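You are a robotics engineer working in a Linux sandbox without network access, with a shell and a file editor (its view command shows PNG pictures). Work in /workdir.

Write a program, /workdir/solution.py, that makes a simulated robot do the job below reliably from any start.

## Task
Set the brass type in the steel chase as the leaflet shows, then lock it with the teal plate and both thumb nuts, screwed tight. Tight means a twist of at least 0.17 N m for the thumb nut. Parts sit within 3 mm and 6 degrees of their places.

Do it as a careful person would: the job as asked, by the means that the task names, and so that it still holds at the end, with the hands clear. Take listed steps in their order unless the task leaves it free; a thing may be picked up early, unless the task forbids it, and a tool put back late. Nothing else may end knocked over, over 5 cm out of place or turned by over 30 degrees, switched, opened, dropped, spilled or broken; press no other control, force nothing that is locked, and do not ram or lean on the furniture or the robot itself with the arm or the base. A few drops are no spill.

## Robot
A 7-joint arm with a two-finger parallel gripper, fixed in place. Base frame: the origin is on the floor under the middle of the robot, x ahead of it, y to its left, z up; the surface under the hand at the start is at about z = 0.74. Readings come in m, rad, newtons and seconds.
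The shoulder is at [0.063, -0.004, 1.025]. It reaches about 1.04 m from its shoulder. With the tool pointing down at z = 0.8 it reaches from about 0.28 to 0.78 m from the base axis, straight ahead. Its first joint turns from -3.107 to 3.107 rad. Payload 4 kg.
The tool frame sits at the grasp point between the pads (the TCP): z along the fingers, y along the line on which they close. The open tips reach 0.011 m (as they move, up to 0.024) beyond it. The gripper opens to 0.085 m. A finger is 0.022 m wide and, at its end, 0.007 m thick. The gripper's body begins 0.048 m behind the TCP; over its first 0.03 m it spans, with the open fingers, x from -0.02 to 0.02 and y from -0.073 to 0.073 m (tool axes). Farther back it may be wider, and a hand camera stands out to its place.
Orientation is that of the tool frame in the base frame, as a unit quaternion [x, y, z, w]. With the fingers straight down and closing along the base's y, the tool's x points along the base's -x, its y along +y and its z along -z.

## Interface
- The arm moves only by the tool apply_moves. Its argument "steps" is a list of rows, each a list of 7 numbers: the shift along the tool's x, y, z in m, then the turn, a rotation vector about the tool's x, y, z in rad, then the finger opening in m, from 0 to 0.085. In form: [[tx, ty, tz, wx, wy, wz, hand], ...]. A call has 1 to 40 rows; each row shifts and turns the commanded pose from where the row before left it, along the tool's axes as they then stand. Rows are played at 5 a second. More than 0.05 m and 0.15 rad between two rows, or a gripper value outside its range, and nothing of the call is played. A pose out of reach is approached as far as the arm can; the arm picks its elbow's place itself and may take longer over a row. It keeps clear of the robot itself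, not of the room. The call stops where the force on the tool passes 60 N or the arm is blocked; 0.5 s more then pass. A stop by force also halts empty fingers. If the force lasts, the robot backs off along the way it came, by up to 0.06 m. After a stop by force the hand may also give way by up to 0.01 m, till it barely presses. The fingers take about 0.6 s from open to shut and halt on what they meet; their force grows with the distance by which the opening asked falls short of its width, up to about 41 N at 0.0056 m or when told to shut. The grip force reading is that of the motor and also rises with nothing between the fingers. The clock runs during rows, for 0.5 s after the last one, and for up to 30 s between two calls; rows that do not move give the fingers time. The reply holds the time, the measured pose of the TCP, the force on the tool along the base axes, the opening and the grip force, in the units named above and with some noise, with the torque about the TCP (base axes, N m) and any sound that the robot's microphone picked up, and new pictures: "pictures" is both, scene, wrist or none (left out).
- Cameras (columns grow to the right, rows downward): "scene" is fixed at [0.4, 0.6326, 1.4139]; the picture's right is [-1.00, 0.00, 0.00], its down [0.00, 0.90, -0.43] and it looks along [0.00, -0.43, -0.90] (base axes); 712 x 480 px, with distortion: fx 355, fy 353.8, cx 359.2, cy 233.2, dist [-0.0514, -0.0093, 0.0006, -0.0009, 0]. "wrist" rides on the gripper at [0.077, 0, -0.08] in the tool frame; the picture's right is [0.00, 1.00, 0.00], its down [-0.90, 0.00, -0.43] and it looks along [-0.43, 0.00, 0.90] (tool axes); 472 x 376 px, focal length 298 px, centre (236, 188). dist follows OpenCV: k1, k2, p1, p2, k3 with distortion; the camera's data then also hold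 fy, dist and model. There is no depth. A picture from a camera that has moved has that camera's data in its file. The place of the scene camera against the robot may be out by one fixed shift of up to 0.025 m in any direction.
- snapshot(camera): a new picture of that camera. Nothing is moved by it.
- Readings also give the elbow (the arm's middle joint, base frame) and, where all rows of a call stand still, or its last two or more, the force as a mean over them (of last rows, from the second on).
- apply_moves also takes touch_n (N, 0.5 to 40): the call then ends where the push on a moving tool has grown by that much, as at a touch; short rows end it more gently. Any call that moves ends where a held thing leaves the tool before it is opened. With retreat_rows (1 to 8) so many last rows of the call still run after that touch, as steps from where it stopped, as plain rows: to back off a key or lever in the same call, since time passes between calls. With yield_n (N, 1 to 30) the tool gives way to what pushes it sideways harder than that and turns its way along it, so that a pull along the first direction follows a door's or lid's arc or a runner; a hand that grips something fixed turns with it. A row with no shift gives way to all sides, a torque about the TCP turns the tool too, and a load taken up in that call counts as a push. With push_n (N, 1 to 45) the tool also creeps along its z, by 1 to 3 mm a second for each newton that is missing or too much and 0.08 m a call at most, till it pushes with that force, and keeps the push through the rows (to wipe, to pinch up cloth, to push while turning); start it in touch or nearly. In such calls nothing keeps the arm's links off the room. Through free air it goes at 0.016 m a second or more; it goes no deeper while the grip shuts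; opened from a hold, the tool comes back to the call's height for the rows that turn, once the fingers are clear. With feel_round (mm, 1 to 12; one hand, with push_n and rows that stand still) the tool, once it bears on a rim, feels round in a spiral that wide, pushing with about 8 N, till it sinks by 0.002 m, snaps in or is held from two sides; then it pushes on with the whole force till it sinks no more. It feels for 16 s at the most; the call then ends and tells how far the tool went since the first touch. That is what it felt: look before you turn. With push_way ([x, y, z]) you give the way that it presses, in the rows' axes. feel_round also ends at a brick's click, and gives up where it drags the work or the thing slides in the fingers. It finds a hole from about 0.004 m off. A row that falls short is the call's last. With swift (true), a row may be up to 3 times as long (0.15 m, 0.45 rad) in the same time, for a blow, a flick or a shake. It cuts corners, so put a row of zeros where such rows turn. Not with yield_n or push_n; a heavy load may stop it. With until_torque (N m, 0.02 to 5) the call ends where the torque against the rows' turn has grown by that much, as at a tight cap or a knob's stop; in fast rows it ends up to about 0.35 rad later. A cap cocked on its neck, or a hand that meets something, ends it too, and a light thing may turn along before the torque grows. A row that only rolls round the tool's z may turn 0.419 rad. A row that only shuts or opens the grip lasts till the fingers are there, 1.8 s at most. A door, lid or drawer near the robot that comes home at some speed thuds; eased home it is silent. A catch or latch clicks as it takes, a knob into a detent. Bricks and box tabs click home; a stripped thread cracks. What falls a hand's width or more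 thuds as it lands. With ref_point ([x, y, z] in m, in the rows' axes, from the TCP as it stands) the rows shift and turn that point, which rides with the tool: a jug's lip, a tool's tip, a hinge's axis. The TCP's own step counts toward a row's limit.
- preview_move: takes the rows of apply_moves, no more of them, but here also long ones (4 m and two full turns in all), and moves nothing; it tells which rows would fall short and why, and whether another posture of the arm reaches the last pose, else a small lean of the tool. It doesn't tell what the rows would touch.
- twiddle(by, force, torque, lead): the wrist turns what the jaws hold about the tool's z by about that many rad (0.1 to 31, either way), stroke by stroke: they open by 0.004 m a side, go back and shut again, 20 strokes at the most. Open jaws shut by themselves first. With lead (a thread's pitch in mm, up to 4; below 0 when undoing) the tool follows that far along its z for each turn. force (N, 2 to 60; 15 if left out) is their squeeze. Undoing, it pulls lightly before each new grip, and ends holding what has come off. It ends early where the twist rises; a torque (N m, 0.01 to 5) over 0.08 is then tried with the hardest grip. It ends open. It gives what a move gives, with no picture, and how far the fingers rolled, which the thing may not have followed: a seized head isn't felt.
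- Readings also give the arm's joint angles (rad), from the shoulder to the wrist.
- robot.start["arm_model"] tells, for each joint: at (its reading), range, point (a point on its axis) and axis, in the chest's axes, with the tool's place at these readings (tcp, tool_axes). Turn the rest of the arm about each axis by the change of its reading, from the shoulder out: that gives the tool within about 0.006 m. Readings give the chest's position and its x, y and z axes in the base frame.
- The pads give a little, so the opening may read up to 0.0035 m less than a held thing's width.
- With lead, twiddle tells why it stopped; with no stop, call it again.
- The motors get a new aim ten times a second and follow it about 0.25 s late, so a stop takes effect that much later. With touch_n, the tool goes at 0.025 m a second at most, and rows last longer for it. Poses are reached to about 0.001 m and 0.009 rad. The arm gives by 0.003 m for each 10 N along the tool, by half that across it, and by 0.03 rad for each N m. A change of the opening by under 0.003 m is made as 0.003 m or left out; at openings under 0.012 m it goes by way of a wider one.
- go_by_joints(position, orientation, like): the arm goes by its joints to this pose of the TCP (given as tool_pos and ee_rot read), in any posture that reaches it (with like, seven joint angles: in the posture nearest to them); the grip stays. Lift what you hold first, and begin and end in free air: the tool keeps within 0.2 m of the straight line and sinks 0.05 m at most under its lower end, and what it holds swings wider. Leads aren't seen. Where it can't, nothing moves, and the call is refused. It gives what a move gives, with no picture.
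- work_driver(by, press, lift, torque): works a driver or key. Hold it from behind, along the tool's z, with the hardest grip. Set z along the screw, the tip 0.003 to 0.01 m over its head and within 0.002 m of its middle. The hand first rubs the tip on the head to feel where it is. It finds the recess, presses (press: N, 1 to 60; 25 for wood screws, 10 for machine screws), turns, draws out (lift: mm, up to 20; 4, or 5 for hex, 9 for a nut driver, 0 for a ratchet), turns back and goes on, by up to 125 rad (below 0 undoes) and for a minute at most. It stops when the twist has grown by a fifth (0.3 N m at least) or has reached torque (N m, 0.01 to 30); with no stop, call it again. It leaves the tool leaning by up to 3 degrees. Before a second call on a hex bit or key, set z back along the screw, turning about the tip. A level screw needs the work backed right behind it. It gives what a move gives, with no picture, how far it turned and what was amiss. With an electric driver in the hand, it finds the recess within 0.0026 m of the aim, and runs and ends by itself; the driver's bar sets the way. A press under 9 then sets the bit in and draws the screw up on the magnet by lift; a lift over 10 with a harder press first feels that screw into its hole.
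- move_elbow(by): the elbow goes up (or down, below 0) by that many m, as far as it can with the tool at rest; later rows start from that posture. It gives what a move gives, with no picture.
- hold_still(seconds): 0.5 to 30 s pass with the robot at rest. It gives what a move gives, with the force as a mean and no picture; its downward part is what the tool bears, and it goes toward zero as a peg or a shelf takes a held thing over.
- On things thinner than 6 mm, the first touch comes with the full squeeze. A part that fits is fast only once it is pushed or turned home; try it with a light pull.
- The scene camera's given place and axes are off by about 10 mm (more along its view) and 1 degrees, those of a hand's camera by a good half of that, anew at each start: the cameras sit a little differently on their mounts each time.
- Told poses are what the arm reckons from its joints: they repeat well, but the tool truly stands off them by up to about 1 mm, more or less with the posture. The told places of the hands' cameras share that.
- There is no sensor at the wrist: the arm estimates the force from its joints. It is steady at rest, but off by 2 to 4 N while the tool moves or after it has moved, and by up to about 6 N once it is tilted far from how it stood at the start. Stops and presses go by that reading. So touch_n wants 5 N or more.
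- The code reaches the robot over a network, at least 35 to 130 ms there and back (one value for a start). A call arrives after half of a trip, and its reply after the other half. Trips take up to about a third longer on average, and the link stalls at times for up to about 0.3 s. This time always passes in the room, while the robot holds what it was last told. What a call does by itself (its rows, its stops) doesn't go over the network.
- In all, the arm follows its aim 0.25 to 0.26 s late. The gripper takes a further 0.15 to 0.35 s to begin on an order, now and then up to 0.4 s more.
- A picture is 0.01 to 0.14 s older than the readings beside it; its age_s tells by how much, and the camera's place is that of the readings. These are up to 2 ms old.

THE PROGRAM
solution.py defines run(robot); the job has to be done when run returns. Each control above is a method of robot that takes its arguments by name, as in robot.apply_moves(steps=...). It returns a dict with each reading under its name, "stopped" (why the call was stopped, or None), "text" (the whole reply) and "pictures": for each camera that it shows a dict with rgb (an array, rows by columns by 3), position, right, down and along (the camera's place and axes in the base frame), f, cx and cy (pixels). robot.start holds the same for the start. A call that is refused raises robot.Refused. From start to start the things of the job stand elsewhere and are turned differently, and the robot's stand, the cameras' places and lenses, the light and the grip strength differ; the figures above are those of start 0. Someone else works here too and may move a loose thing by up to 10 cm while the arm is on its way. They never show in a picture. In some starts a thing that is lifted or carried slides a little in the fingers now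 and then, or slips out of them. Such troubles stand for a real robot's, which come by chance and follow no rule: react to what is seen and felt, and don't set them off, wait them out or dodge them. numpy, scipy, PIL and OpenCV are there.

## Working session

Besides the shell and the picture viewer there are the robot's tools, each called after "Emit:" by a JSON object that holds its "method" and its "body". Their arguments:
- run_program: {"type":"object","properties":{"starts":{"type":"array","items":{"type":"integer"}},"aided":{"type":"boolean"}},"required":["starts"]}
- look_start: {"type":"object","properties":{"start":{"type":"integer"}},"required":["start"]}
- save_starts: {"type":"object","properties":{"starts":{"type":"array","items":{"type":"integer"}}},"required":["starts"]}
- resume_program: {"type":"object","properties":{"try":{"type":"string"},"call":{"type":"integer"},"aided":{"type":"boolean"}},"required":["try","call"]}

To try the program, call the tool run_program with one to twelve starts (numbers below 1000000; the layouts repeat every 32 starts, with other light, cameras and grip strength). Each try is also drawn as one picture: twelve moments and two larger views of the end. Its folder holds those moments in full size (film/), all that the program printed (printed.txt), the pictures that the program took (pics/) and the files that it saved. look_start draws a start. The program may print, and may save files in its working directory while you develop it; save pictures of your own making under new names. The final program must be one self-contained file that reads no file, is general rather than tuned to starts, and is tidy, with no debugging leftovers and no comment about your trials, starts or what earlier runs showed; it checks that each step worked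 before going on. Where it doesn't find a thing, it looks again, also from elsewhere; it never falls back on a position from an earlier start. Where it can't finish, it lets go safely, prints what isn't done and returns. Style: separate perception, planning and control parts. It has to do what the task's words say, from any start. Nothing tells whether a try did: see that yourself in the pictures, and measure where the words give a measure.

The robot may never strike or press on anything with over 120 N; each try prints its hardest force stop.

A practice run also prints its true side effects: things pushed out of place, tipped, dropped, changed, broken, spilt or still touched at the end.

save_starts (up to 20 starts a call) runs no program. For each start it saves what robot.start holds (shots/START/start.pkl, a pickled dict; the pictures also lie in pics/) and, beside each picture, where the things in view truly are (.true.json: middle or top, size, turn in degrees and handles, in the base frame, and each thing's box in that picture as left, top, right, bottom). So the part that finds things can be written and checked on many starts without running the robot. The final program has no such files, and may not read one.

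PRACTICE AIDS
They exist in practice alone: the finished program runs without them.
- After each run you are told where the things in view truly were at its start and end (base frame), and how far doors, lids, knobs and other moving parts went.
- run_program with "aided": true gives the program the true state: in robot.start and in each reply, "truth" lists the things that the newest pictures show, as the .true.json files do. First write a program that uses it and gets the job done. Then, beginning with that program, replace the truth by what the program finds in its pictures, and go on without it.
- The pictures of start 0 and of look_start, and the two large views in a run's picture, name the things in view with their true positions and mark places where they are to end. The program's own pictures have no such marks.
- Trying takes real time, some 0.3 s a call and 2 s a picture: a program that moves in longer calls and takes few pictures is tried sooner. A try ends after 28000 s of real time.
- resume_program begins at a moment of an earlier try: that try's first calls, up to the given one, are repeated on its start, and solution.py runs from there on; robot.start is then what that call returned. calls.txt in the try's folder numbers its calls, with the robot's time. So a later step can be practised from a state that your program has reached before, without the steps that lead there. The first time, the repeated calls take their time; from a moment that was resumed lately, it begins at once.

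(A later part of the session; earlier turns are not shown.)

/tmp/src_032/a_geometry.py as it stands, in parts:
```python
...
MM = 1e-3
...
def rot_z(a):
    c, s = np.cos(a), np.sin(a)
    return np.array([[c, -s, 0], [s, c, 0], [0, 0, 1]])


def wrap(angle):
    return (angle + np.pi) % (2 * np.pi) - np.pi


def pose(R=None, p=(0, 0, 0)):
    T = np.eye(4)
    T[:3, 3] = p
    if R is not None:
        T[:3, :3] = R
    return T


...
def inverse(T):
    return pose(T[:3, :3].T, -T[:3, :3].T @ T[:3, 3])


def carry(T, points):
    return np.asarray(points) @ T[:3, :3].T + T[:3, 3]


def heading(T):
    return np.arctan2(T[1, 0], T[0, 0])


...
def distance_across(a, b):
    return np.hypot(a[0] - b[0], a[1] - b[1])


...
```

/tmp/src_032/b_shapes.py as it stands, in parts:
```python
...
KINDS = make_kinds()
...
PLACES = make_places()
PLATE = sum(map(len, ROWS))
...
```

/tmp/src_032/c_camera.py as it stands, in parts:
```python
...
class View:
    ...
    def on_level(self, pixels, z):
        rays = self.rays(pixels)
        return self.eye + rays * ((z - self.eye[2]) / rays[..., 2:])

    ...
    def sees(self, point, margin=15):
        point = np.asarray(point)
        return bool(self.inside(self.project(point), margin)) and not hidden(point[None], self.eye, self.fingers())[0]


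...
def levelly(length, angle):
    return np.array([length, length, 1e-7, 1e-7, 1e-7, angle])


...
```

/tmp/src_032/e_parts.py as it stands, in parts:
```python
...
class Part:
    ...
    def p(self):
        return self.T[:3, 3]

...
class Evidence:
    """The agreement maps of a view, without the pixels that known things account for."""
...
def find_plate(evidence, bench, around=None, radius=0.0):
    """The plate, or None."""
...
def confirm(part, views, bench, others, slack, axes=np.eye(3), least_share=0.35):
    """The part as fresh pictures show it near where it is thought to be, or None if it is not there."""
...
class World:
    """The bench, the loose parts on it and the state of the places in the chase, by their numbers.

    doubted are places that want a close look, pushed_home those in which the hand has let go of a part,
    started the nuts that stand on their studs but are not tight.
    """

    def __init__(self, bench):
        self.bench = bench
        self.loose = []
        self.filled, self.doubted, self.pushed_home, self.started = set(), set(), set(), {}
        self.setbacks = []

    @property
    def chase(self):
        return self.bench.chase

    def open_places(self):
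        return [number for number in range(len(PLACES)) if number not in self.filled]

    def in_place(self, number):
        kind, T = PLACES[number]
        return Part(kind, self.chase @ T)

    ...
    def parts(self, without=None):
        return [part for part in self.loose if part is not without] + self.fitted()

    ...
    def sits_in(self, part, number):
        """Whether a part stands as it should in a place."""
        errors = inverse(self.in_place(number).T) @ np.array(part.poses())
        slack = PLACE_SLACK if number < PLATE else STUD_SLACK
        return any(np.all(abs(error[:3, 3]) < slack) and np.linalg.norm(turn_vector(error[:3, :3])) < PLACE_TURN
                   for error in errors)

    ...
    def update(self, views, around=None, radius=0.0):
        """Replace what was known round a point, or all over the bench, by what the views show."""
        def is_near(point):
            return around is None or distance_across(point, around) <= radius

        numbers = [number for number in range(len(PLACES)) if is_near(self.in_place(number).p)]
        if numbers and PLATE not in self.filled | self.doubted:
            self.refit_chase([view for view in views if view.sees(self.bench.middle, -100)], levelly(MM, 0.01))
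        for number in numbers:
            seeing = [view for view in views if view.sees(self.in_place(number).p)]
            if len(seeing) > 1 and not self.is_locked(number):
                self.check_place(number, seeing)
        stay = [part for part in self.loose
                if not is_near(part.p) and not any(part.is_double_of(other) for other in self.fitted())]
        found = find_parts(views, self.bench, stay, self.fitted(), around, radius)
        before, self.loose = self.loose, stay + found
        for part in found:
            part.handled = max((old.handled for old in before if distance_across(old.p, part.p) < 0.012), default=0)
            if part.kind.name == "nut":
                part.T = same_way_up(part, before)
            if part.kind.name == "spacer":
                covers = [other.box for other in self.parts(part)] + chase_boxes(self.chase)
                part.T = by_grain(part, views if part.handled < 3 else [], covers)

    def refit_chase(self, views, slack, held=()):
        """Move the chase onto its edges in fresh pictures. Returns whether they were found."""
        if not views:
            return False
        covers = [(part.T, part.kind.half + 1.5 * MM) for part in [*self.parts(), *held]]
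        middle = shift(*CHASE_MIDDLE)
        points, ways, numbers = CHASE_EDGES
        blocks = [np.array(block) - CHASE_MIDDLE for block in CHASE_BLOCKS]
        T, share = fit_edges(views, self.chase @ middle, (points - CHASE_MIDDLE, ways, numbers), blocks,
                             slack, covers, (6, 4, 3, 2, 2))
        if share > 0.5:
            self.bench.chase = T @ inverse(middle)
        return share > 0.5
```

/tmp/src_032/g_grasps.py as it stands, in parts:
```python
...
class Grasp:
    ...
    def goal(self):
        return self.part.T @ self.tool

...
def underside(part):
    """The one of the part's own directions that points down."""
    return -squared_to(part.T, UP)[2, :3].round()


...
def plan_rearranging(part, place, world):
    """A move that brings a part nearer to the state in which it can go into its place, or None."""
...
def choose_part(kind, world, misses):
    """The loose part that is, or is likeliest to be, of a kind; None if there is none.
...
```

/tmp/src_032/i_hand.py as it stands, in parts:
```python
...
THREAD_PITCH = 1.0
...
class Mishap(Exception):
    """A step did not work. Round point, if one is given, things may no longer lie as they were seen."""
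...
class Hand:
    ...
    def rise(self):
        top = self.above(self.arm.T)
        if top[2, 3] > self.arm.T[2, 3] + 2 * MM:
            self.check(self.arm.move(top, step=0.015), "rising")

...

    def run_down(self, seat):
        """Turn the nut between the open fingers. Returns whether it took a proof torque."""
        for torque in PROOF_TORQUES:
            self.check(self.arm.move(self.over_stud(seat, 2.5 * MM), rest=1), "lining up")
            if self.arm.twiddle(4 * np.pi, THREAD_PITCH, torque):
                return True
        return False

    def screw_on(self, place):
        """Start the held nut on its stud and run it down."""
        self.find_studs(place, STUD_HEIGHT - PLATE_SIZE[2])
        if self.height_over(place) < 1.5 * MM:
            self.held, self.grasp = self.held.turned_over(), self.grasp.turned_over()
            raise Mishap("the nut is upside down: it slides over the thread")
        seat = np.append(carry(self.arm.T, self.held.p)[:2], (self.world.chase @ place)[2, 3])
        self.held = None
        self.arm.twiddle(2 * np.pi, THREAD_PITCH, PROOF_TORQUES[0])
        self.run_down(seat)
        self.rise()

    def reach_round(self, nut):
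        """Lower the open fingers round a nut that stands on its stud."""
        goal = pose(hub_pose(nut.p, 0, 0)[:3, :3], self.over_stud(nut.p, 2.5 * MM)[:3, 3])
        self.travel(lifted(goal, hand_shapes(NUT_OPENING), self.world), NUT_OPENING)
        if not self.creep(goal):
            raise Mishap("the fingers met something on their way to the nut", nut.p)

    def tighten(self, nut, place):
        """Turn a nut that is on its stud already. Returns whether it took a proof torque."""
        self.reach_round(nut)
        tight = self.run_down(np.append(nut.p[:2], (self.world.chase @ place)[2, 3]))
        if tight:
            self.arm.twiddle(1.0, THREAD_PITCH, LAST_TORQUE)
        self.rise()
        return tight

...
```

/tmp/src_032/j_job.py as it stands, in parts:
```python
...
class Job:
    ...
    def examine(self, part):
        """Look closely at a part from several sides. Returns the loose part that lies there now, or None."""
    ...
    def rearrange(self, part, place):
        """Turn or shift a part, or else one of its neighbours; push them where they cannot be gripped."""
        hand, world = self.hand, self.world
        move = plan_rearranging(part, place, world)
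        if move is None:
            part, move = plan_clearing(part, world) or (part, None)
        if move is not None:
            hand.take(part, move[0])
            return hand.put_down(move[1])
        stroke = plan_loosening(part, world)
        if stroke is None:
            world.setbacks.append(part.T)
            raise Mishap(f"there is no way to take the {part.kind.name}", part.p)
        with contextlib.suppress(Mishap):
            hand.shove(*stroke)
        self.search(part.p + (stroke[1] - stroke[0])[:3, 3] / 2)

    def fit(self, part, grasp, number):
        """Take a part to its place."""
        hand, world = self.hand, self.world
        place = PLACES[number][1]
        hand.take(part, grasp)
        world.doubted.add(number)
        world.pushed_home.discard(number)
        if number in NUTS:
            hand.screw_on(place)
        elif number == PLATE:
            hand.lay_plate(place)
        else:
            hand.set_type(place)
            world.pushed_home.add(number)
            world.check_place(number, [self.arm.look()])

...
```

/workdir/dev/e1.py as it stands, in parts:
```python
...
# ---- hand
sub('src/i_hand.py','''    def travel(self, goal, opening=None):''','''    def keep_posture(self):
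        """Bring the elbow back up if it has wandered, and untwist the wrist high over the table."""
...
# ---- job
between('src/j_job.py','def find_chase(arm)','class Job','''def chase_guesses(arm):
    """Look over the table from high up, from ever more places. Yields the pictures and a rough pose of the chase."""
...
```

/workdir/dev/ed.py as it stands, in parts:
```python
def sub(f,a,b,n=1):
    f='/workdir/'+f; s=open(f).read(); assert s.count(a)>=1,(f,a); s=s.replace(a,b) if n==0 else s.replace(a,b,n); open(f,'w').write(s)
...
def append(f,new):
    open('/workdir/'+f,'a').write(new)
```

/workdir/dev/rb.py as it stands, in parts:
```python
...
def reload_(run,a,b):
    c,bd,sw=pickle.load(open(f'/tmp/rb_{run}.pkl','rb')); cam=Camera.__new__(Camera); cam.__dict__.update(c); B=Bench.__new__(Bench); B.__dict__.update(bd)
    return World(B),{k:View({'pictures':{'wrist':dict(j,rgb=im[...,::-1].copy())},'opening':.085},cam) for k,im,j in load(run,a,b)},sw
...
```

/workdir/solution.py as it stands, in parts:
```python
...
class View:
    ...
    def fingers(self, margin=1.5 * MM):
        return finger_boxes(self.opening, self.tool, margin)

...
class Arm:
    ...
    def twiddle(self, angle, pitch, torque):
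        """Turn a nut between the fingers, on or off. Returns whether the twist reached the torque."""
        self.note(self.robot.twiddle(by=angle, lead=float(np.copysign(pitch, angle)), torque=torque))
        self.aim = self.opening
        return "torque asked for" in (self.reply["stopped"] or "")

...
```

View /tmp/w.png

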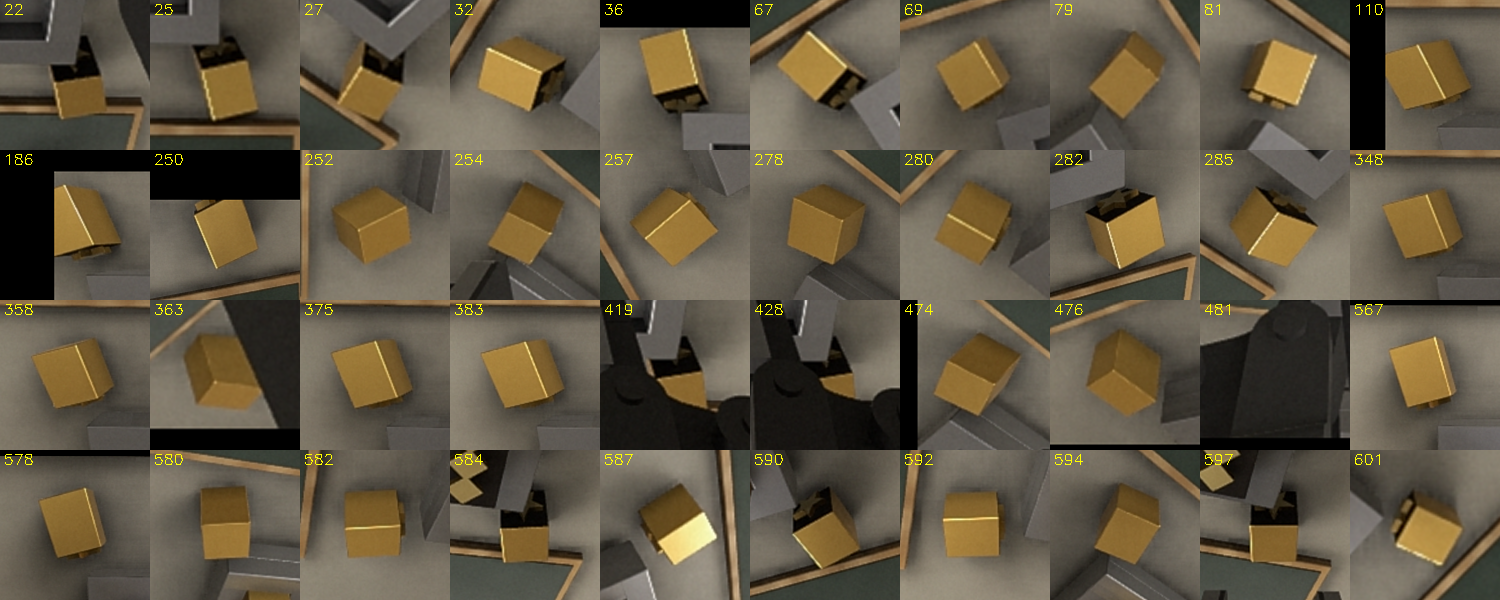

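```bash
cd /workdir/dev; cat > t93.py <<'E'
from rb import *
w,V,sw=reload_('032_start113',570,9999); star=np.array([.497,.083,.75]); w.filled=set(range(15)); w.pushed_home=set(w.filled)
print([(k,round(float(np.linalg.norm(v.eye-star)),2),(v.on_level(v.camera.centre,.75)*1000).round()[:2].tolist()) for k,v in V.items() if k<680])
for grp in ((580,582,584,587),(590,592,594,597),(601,604,606,608),(611,614,616,619)):
    w.loose=[]; w.update([V[k] for k in grp],star,.04)
    print(grp,[(p.kind.name,p.known,p.flat,(p.p*1000).round(),p.uprightness,underside(p)) for p in w.loose])
E
time python3 t93.py; sed -n '/^class GlyphMatch/,/^def read_nut/p' ../src/e_parts.py; sed -n '/^def calibrate/,/^def /p;/^def rough_chase/,/^def /p' ../src/d_bench.py
```

```text
[(578, 0.14, [524.0, 24.0]), (580, 0.15, [496.0, 82.0]), (582, 0.15, [498.0, 83.0]), (584, 0.15, [498.0, 83.0]), (587, 0.19, [497.0, 83.0]), (590, 0.15, [499.0, 83.0]), (592, 0.15, [498.0, 84.0]), (594, 0.15, [497.0, 83.0]), (597, 0.15, [497.0, 91.0]), (601, 0.26, [496.0, 79.0]), (604, 0.26, [503.0, 81.0]), (606, 0.26, [502.0, 87.0]), (608, 0.26, [496.0, 85.0]), (611, 0.19, [496.0, 82.0]), (614, 0.15, [498.0, 83.0]), (616, 0.15, [497.0, 83.0]), (619, 0.15, [497.0, 83.0]), (622, 0.36, [689.0, 327.0]), (624, 0.32, [690.0, 178.0]), (627, 0.35, [691.0, 30.0]), (629, 0.43, [689.0, -118.0]), (631, 0.54, [690.0, -266.0]), (633, 0.64, [689.0, -413.0]), (635, 0.66, [565.0, -455.0]), (637, 0.54, [565.0, -314.0]), (639, 0.42, [566.0, -173.0]), (641, 0.31, [565.0, -33.0]), (643, 0.25, [566.0, 105.0]), (645, 0.26, [566.0, 246.0]), (647, 0.33, [564.0, 385.0]), (649, 0.27, [440.0, 325.0]), (651, 0.22, [440.0, 177.0]), (654, 0.25, [440.0, 29.0]), (656, 0.35, [440.0, -119.0]), (658, 0.48, [441.0, -267.0]), (660, 0.62, [441.0, -415.0]), (663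, 0.15, [498.0, 81.0]), (665, 0.15, [498.0, 83.0]), (667, 0.15, [499.0, 84.0]), (669, 0.19, [498.0, 82.0]), (671, 0.48, [739.0, -303.0]), (674, 0.51, [743.0, -300.0]), (676, 0.34, [738.0, -298.0]), (678, 0.41, [564.0, -382.0])]
(580, 582, 584, 587) [('heart', True, True, array([498.,  83., 750.]), 0, array([0., 1., 0.]))]
(590, 592, 594, 597) [('O', False, True, array([499.,  83., 750.]), 0, array([-0., -1.,  0.]))]
(601, 604, 606, 608) [('K', False, True, array([498.,  83., 750.]), 0, array([-0., -1., -0.]))]
(611, 614, 616, 619) [('heart', True, True, array([498.,  83., 750.]), 0, array([ 0.,  1., -0.]))]
class GlyphMatch:
    """Correlates a die's glyph, as it would look from each view near a given pose, with the pictures."""

    CELL = 0.6 * MM

    def __init__(self, kind, T, evidence):
        self.terms = []
        nx, ny = (kind.half[:2] / self.CELL).astype(int)
        x, y = np.meshgrid(np.arange(-nx, nx + 1) * self.CELL, np.arange(-ny, ny + 1) * self.CELL)
        points = np.stack([x, y, np.full(x.shape, kind.half[2])], -1)
        for e in evidence:
            to_eye = carry(inverse(T), e.view.eye) - kind.half[2] * UP
            distance = np.linalg.norm(to_eye)
            if to_eye[2] < 0.4 * distance:
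                continue
            lag = to_eye[:2] / to_eye[2] * RELIEF
            top, middle, foot = [self.stencil(kind, x.shape, k * lag) for k in (0, 0.5, 1)]
            look = np.maximum(top, 0.25 * np.maximum(middle, foot))
            look = cv2.GaussianBlur(look, (0, 0), 0.6 * distance / e.view.camera.focal / self.CELL)
            used = (abs(points[..., :2] - lag) < kind.half[:2] - 0.7 * MM).all(-1) | (top > 0.5)
            pixels = e.view.project(carry(T, points))
            clear = sample(e.free, pixels, border=cv2.BORDER_CONSTANT) > 0.9
            if (clear & used).sum() > 0.7 * used.sum():
                used &= clear
                look = look[used] - look[used].mean()
                weight = used.sum() * self.CELL ** 2 * to_eye[2] / distance ** 2
                self.terms.append((e.view, points[used], look / np.linalg.norm(look), weight))
        self.weight = sum(term[3] for term in self.terms)

    @classmethod
    def stencil(cls, kind, shape, offset):
        fine = np.zeros((shape[0] * 4, shape[1] * 4), np.uint8)
        middle = np.array(fine.shape[::-1]) / 2 - 0.5
        loops = [(np.array(loop) * MM + offset) * 4 / cls.CELL + middle for loop in kind.glyph]
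        cv2.fillPoly(fine, [(loop * 16).astype(np.int32) for loop in loops], 255, shift=4)
        return cv2.resize(fine, shape[::-1], interpolation=cv2.INTER_AREA).astype(np.float32) / 255

    def __call__(self, Rs, ps):
        total = np.zeros(len(Rs))
        for view, points, look, weight in self.terms:
            values = cv2.remap(view.light, *project_many(view, points, Rs, ps), cv2.INTER_LINEAR)
            values -= values.mean(1, keepdims=True)
            total += weight * (values @ look) / (np.linalg.norm(values, axis=1) + 1e-6)
        return total / max(self.weight, 1e-9)


def polish(kind, T, evidence, spread, rounds=6):
    """The best pose near T by colours and glyph. Returns it, its score and the glyph's correlation."""
    match = GlyphMatch(kind, T, evidence) if kind.glyph else None
    weight = 2.0 * match.weight if match else 0.0

    def score(Rs, ps):
        total = skin_scores(kind.fine_skin, Rs, ps, evidence)[0]
        return total + weight * (match(Rs, ps) - 0.6) if weight else total

    T, value = climb(score, T, spread, rounds, 100)
    return T, value, float(match(T[None, :3, :3], T[None, :3, 3])[0]) if weight else None


def read_die(stand_in, T, evidence):
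    """Tell which die this is and which way its glyph points, where a view shows its face."""
    names = ["border"] if stand_in.name == "border" else [name for name in GLYPHS if name != "border"]
    steps = np.array(list(itertools.product(range(-2, 3), repeat=3))) * (1.2 * MM, 1.2 * MM, 0.1)
    spins = turn(steps[:, 2:] * UP)
    facing = sorted(evidence, key=lambda e: -T[:3, 2] @ (e.view.eye - T[:3, 3]) / np.sum((e.view.eye - T[:3, 3]) ** 2))
    readings = []
    for name in names:
        kind = KINDS[name]
        for quarter in range(0, 4 // len(kind.turns), 2 if name == "border" else 1):
            start = T @ pose(rot_z(quarter * np.pi / 2))
            match = GlyphMatch(kind, start, facing[:2])
            if match.terms:
                Rs, ps = start[:3, :3] @ spins, carry(start, steps * (1, 1, 0))
                scores = match(Rs, ps)
                readings.append((scores.max(), kind, pose(Rs[scores.argmax()], ps[scores.argmax()])))
    readings.sort(key=lambda reading: -reading[0])
    fits = [(kind, *polish(kind, start, evidence, freely(0.8 * MM, 0.06)))
            for score, kind, start in readings[:4] if score > max(0.5, readings[0][0] - 0.15)]
    fits = [fit for fit in fits if fit[3] is not None and fit[3] > 0.7]
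    if not fits:
        return None
    kind, T, score, _ = max(fits, key=lambda fit: fit[2])
    return Part(kind, T, score)


def face_contrast(kind, T, evidence):
    """How strongly light and dark mix where a die in this pose has its face: about 0 on a plain side, 1 at most."""
    cells = np.array(list(itertools.product(np.linspace(-0.75, 0.75, 12), repeat=2)))
    points = carry(T, np.c_[cells * kind.half[:2], np.full(len(cells), kind.body[1][2])])
    contrasts = [0.0]
    for e in evidence:
        to_eye, pixels = e.view.eye - points[0], e.view.project(points)[None]
        usable = sample(e.partness()[..., 0], pixels, border=cv2.BORDER_CONSTANT) > 0.3
        if to_eye @ T[:3, 2] > 0.25 * np.linalg.norm(to_eye) and usable.mean() > 0.4:
            dark, bright = np.percentile(sample(e.view.light, pixels)[usable], (12, 80))
            contrasts.append(1 - dark / (bright + 1))
    return max(contrasts)


def find_face(part, evidence):
    """A die whose glyph was not read, turned so that its face is on the side that shows one, or else hidden."""
    kind, views = part.kind, [e.view for e in evidence]
    middle = shift(z=-RELIEF / 2)
    body = part.fit(views, freely(2 * MM, 0.2), reaches=(6, 4, 3))[0].T @ middle
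    sides = [body @ pose(R) @ inverse(middle) for R in kind.rests]
    contrasts = [face_contrast(kind, T, evidence) for T in sides]
    T = sides[np.argmax(contrasts)] if max(contrasts) > 0.55 else min(sides, key=lambda T: T[2, 2])
    guesses = [("border", 0)] if kind.name == "border" else itertools.product("TKO", (0, np.pi / 2))
    twins = [Part(KINDS[name], T @ pose(rot_z(angle)), part.score, known=False) for name, angle in guesses]
    fits = [twin.fit(views, freely(2 * MM, 0.2), reaches=(6, 4, 3, 2)) for twin in twins]
    best = max(fits, key=lambda fit: fit[1])[0]
    return read_die(best.kind, best.T, evidence) or best


def read_nut(spot, evidence, bench):
real	0m18.009s
user	0m17.937s
sys	0m0.620s
```

```bash
cd /workdir/dev; grep -n "def middle" -B1 -A4 ../src/d_bench.py; grep -n "self.middle" ../src/d_bench.py | head -3; grep -n "def heading" -A4 ../src/a_geometry.py; cat > /tmp/e4.py <<'E'
import sys; sys.path.insert(0,'/workdir/dev')
from ed import *
e='src/e_parts.py'
sub(e,'''    doubted are places that want a close look, pushed_home those in which the hand has let go of a part,
    started the nuts that stand on their studs but are not tight.
''','''    doubted are places that want a close look, pushed_home those in which the hand has pushed or screwed a part
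    home, started the nuts that stand on their studs but are not finished.
''')
sub(e,'''            self.refit_chase([view for view in views if view.sees(self.bench.middle, -100)], levelly(MM, 0.01))
''','''            self.refit_chase([view for view in views if view.sees(self.bench.middle, -100)], levelly(MM, 0.01))
        elif numbers and PLATE in self.filled:
            self.follow_plate(views)
''')
sub(e,'''        before, self.loose = self.loose, stay + found
        for part in found:
''','''        before, self.loose = self.loose, stay + found
        wanted = [PLACES[number][0] for number in self.open_places()]
        for part in found:
            if part.kind.glyph and part.kind not in wanted:
                part.known = False
''')
sub(e,'''    def refit_chase(self, views, slack, held=()):
''','''    def follow_plate(self, views):
        """Move the chase along with the plate on its studs, if both are seen to have slid."""
        home, before = self.in_place(PLATE), self.chase
        plate = find_plate([Evidence(view, self.bench) for view in views], self.bench, home.p, 0.06)
        if plate is None:
            return
        R = rot_z(wrap(2 * (heading(plate.T) - heading(home.T))) / 2)
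        slide = pose(R, (plate.p - R @ home.p) * (1, 1, 0))
        if abs(carry(slide, home.corners) - home.corners).max() > 2 * MM:
            self.bench.chase = slide @ before
            if not self.refit_chase(views, levelly(MM, 0.01)):
                self.bench.chase = before

    def refit_chase(self, views, slack, held=()):
''')
h='src/i_hand.py'
sub(h,'''        """Start the held nut on its stud and run it down."""
''','''        """Start the held nut on its stud and run it down. Returns whether it took a proof torque."""
''')
sub(h,'''        self.run_down(seat)
        self.rise()
''','''        tight = self.run_down(seat)
        self.rise()
        return tight
''')
sub(h,'''    def tighten(self, nut, place):
        """Turn a nut that is on its stud already. Returns whether it took a proof torque."""
        self.reach_round(nut)
        tight = self.run_down(np.append(nut.p[:2], (self.world.chase @ place)[2, 3]))
''','''    def tighten(self, nut, place, is_proven):
        """Give a nut on its stud the last torque. Returns whether it has taken a proof torque, now or before."""
        self.reach_round(nut)
        tight = is_proven or self.run_down(np.append(nut.p[:2], (self.world.chase @ place)[2, 3]))
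''')
j='src/j_job.py'
sub(j,'''            hand.screw_on(place)
''','''            if hand.screw_on(place):
                world.pushed_home.add(number)
''')
sub(j,'''        hand, world = self.hand, self.world
        tight = hand.tighten(world.started[number], PLACES[number][1])
        self.examine(world.in_place(number))
        if number not in world.started:
            raise Mishap("the nut has left its stud", world.in_place(number).p)
        nut = world.started.pop(number)
''','''        hand, world = self.hand, self.world
        before = world.started[number]
        is_proven = number in world.pushed_home and world.sits_in(before, number)
        tight = hand.tighten(before, PLACES[number][1], is_proven)
        self.examine(world.in_place(number))
        if number not in world.started:
            raise Mishap("the nut has left its stud", world.in_place(number).p)
        if not tight and distance_across(world.started[number].p, before.p) > 3 * MM:
            raise Mishap("the chase slid while the nut was turned")
        nut = world.started.pop(number)
''')
E
python3 /tmp/e4.py; cat > t94.py <<'E'
from rb import *
w,V,sw=reload_('032_start123',700,880); w.filled=set(range(18)); w.pushed_home=set(w.filled); C0=w.chase.copy()
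for grp,n in (((769,771,773),18),((781,783,785),18),((835,838,840),19),((860,862,864),19),((867,870,872,874),None)):
    t=time.time()
    if n==19: w.started.pop(18,None); w.filled.add(18)
    vs=[V[k] for k in grp]; pl=find_plate([Evidence(v,w.bench) for v in vs],w.bench,w.in_place(17).p,.06)
    w.update(vs,w.in_place(n or 19).p,.04 if n else .13); D=inverse(C0)@w.chase
    print(grp,'plate',pl and ((pl.p-w.in_place(17).p)*1000).round(1),'chase',(D[:3,3]*1000).round(1),np.degrees(heading(D)).round(2),len(w.filled),{k:((p.p-w.in_place(k).p)*1000).round(1) for k,p in w.started.items()},[(p.kind.name,p.known) for p in w.loose],round(time.time()-t,1))
print((w.in_place(1).p*1000).round(1),(w.in_place(15).p*1000).round(1))
E
cat > t95.py <<'E'
from rb import *
w,V,sw=reload_('032_start113',570,630); star=np.array([.497,.083,.75]); w.filled=set(range(15)); w.pushed_home=set(w.filled)
for grp in ((580,582,584,587),(590,592,594),(611,614,616,619)):
    w.loose=[]; w.update([V[k] for k in grp],star,.04); p=w.loose[0]
    print(grp,[(p.kind.name,p.known,p.flat,(p.p*1000).round(),p.uprightness,underside(p)) for p in w.loose], choose_part(KINDS['star'],w,[]) is p)
    m=plan_rearranging(p,PLACES[15][1],w); print('  ',m and (m[0].goal[:3,1:3].T.round(2),m[0].width,m[0].spare,(m[1].p*1000).round(),m[1].uprightness), confirm(p,[V[597]],w.bench,w.parts(p),levelly(2*MM,.1)) is not None)
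E
(python3 t94.py & python3 t95.py > /tmp/o95; wait); cat /tmp/o95
```

```text
70:        self.middle = carry(chase, CHASE_MIDDLE)
72:        self.low = self.middle[:2] - (self.FRONT, self.SIDE)
73:        self.high = self.middle[:2] + (self.BACK, self.SIDE)
76:def heading(T):
77-    return np.arctan2(T[1, 0], T[0, 0])
78-
79-
80-def level(angle):
(769, 771, 773) plate [ 0.8 -0.7  0. ] chase [0. 0. 0.] -0.0 18 {18: array([-0. , -0.5,  0.2])} [] 4.7
(781, 783, 785) plate [ 0.8 -0.5  0. ] chase [0. 0. 0.] -0.0 18 {18: array([-0. , -0.4,  0.9])} [] 3.8
(835, 838, 840) plate [ 0.9 -0.9  0. ] chase [0. 0. 0.] -0.0 19 {19: array([ 0.2, -0.5,  0.5])} [] 3.8
(860, 862, 864) plate [ 0.5 -1.1  0. ] chase [12.5 -8.8  0. ] -0.41 19 {19: array([-0.2, -1. ,  0.4])} [] 4.0
(867, 870, 872, 874) plate [-0.2 -1.2  0. ] chase [12.5 -8.8  0. ] -0.41 19 {19: array([-0.5, -0.8,  0.7])} [] 4.6
[590.6 217.2 762.9] [514.8 179.7 762.9]
(580, 582, 584, 587) [('heart', False, True, array([498.,  83., 750.]), 0, array([0., 1., 0.]))] True
   (array([[ 0.97,  0.25, -0.  ],
       [-0.  , -0.  , -1.  ]]), np.float64(0.0159), 0.015, array([568., 147., 756.]), 0) True
(590, 592, 594) [('heart', False, True, array([498.,  83., 750.]), 0, array([-0., -1., -0.]))] True
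   (array([[-0.97, -0.24, -0.  ],
       [ 0.  ,  0.  , -1.  ]]), np.float64(0.0159), 0.015, array([568., 147., 756.]), 0) True
(611, 614, 616, 619) [('heart', False, True, array([498.,  83., 750.]), 0, array([ 0.,  1., -0.]))] True
   (array([[ 0.97,  0.26, -0.  ],
       [-0.  , -0.  , -1.  ]]), np.float64(0.0159), 0.015, array([568., 147., 756.]), 0) True
```

```bash
cd /workdir/dev; cat > /tmp/e5.py <<'E'
import sys; sys.path.insert(0,'/workdir/dev')
from ed import *
h='src/i_hand.py'
sub(h,'''    def run_down(self, seat):
        """Turn the nut between the open fingers. Returns whether it took a proof torque."""
''','''    def run_down(self, seat, angle=4 * np.pi):
        """Turn the nut between the open fingers, by an angle at a time. Returns whether it took a proof torque."""
''')
sub(h,'''            if self.arm.twiddle(4 * np.pi, THREAD_PITCH, torque):
''','''            if self.arm.twiddle(angle, THREAD_PITCH, torque):
''')
sub(h,'''        tight = is_proven or self.run_down(np.append(nut.p[:2], (self.world.chase @ place)[2, 3]))
''','''        seat = np.append(nut.p[:2], (self.world.chase @ place)[2, 3])
        tight = is_proven or self.run_down(seat, np.pi if nut.p[2] < seat[2] + 2 * MM else 4 * np.pi)
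''')
E
python3 /tmp/e5.py; python3 build.py x_job; python3 mock3.py 009_start0 | tail -2; python3 build.py; awk 'length>120' ../solution.py | wc -l; diff /tmp/solution_032.py ../solution.py; cp ../solution.py /tmp/solution_033.py; rm -rf /tmp/src_033; cp -r ../src /tmp/src_033
```

```text
2931 lines
The type is set and locked.
done 692
2847 lines
0
1453,1454c1453,1454
<     doubted are places that want a close look, pushed_home those in which the hand has let go of a part,
<     started the nuts that stand on their studs but are not tight.
---
>     doubted are places that want a close look, pushed_home those in which the hand has pushed or screwed a part
>     home, started the nuts that stand on their studs but are not finished.
1530a1531,1532
>         elif numbers and PLATE in self.filled:
>             self.follow_plate(views)
1538a1541
>         wanted = [PLACES[number][0] for number in self.open_places()]
1539a1543,1544
>             if part.kind.glyph and part.kind not in wanted:
>                 part.known = False
1546a1552,1564
>     def follow_plate(self, views):
>         """Move the chase along with the plate on its studs, if both are seen to have slid."""
>         home, before = self.in_place(PLATE), self.chase
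>         plate = find_plate([Evidence(view, self.bench) for view in views], self.bench, home.p, 0.06)
>         if plate is None:
>             return
>         R = rot_z(wrap(2 * (heading(plate.T) - heading(home.T))) / 2)
>         slide = pose(R, (plate.p - R @ home.p) * (1, 1, 0))
>         if abs(carry(slide, home.corners) - home.corners).max() > 2 * MM:
>             self.bench.chase = slide @ before
>             if not self.refit_chase(views, levelly(MM, 0.01)):
>                 self.bench.chase = before
> 
2494,2495c2512,2513
<     def run_down(self, seat):
<         """Turn the nut between the open fingers. Returns whether it took a proof torque."""
---
>     def run_down(self, seat, angle=4 * np.pi):
>         """Turn the nut between the open fingers, by an angle at a time. Returns whether it took a proof torque."""
2498c2516
<             if self.arm.twiddle(4 * np.pi, THREAD_PITCH, torque):
---
>             if self.arm.twiddle(angle, THREAD_PITCH, torque):
2503c2521
<         """Start the held nut on its stud and run it down."""
---
>         """Start the held nut on its stud and run it down. Returns whether it took a proof torque."""
2511c2529
<         self.run_down(seat)
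---
>         tight = self.run_down(seat)
2512a2531
>         return tight
2521,2522c2540,2541
<     def tighten(self, nut, place):
<         """Turn a nut that is on its stud already. Returns whether it took a proof torque."""
---
>     def tighten(self, nut, place, is_proven):
>         """Give a nut on its stud the last torque. Returns whether it has taken a proof torque, now or before."""
2524c2543,2544
<         tight = self.run_down(np.append(nut.p[:2], (self.world.chase @ place)[2, 3]))
---
>         seat = np.append(nut.p[:2], (self.world.chase @ place)[2, 3])
>         tight = is_proven or self.run_down(seat, np.pi if nut.p[2] < seat[2] + 2 * MM else 4 * np.pi)
2701c2721,2722
<             hand.screw_on(place)
---
>             if hand.screw_on(place):
>                 world.pushed_home.add(number)
2712c2733,2735
<         tight = hand.tighten(world.started[number], PLACES[number][1])
---
>         before = world.started[number]
>         is_proven = number in world.pushed_home and world.sits_in(before, number)
>         tight = hand.tighten(before, PLACES[number][1], is_proven)
2715a2739,2740
>         if not tight and distance_across(world.started[number].p, before.p) > 3 * MM:
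>             raise Mishap("the chase slid while the nut was turned")
```

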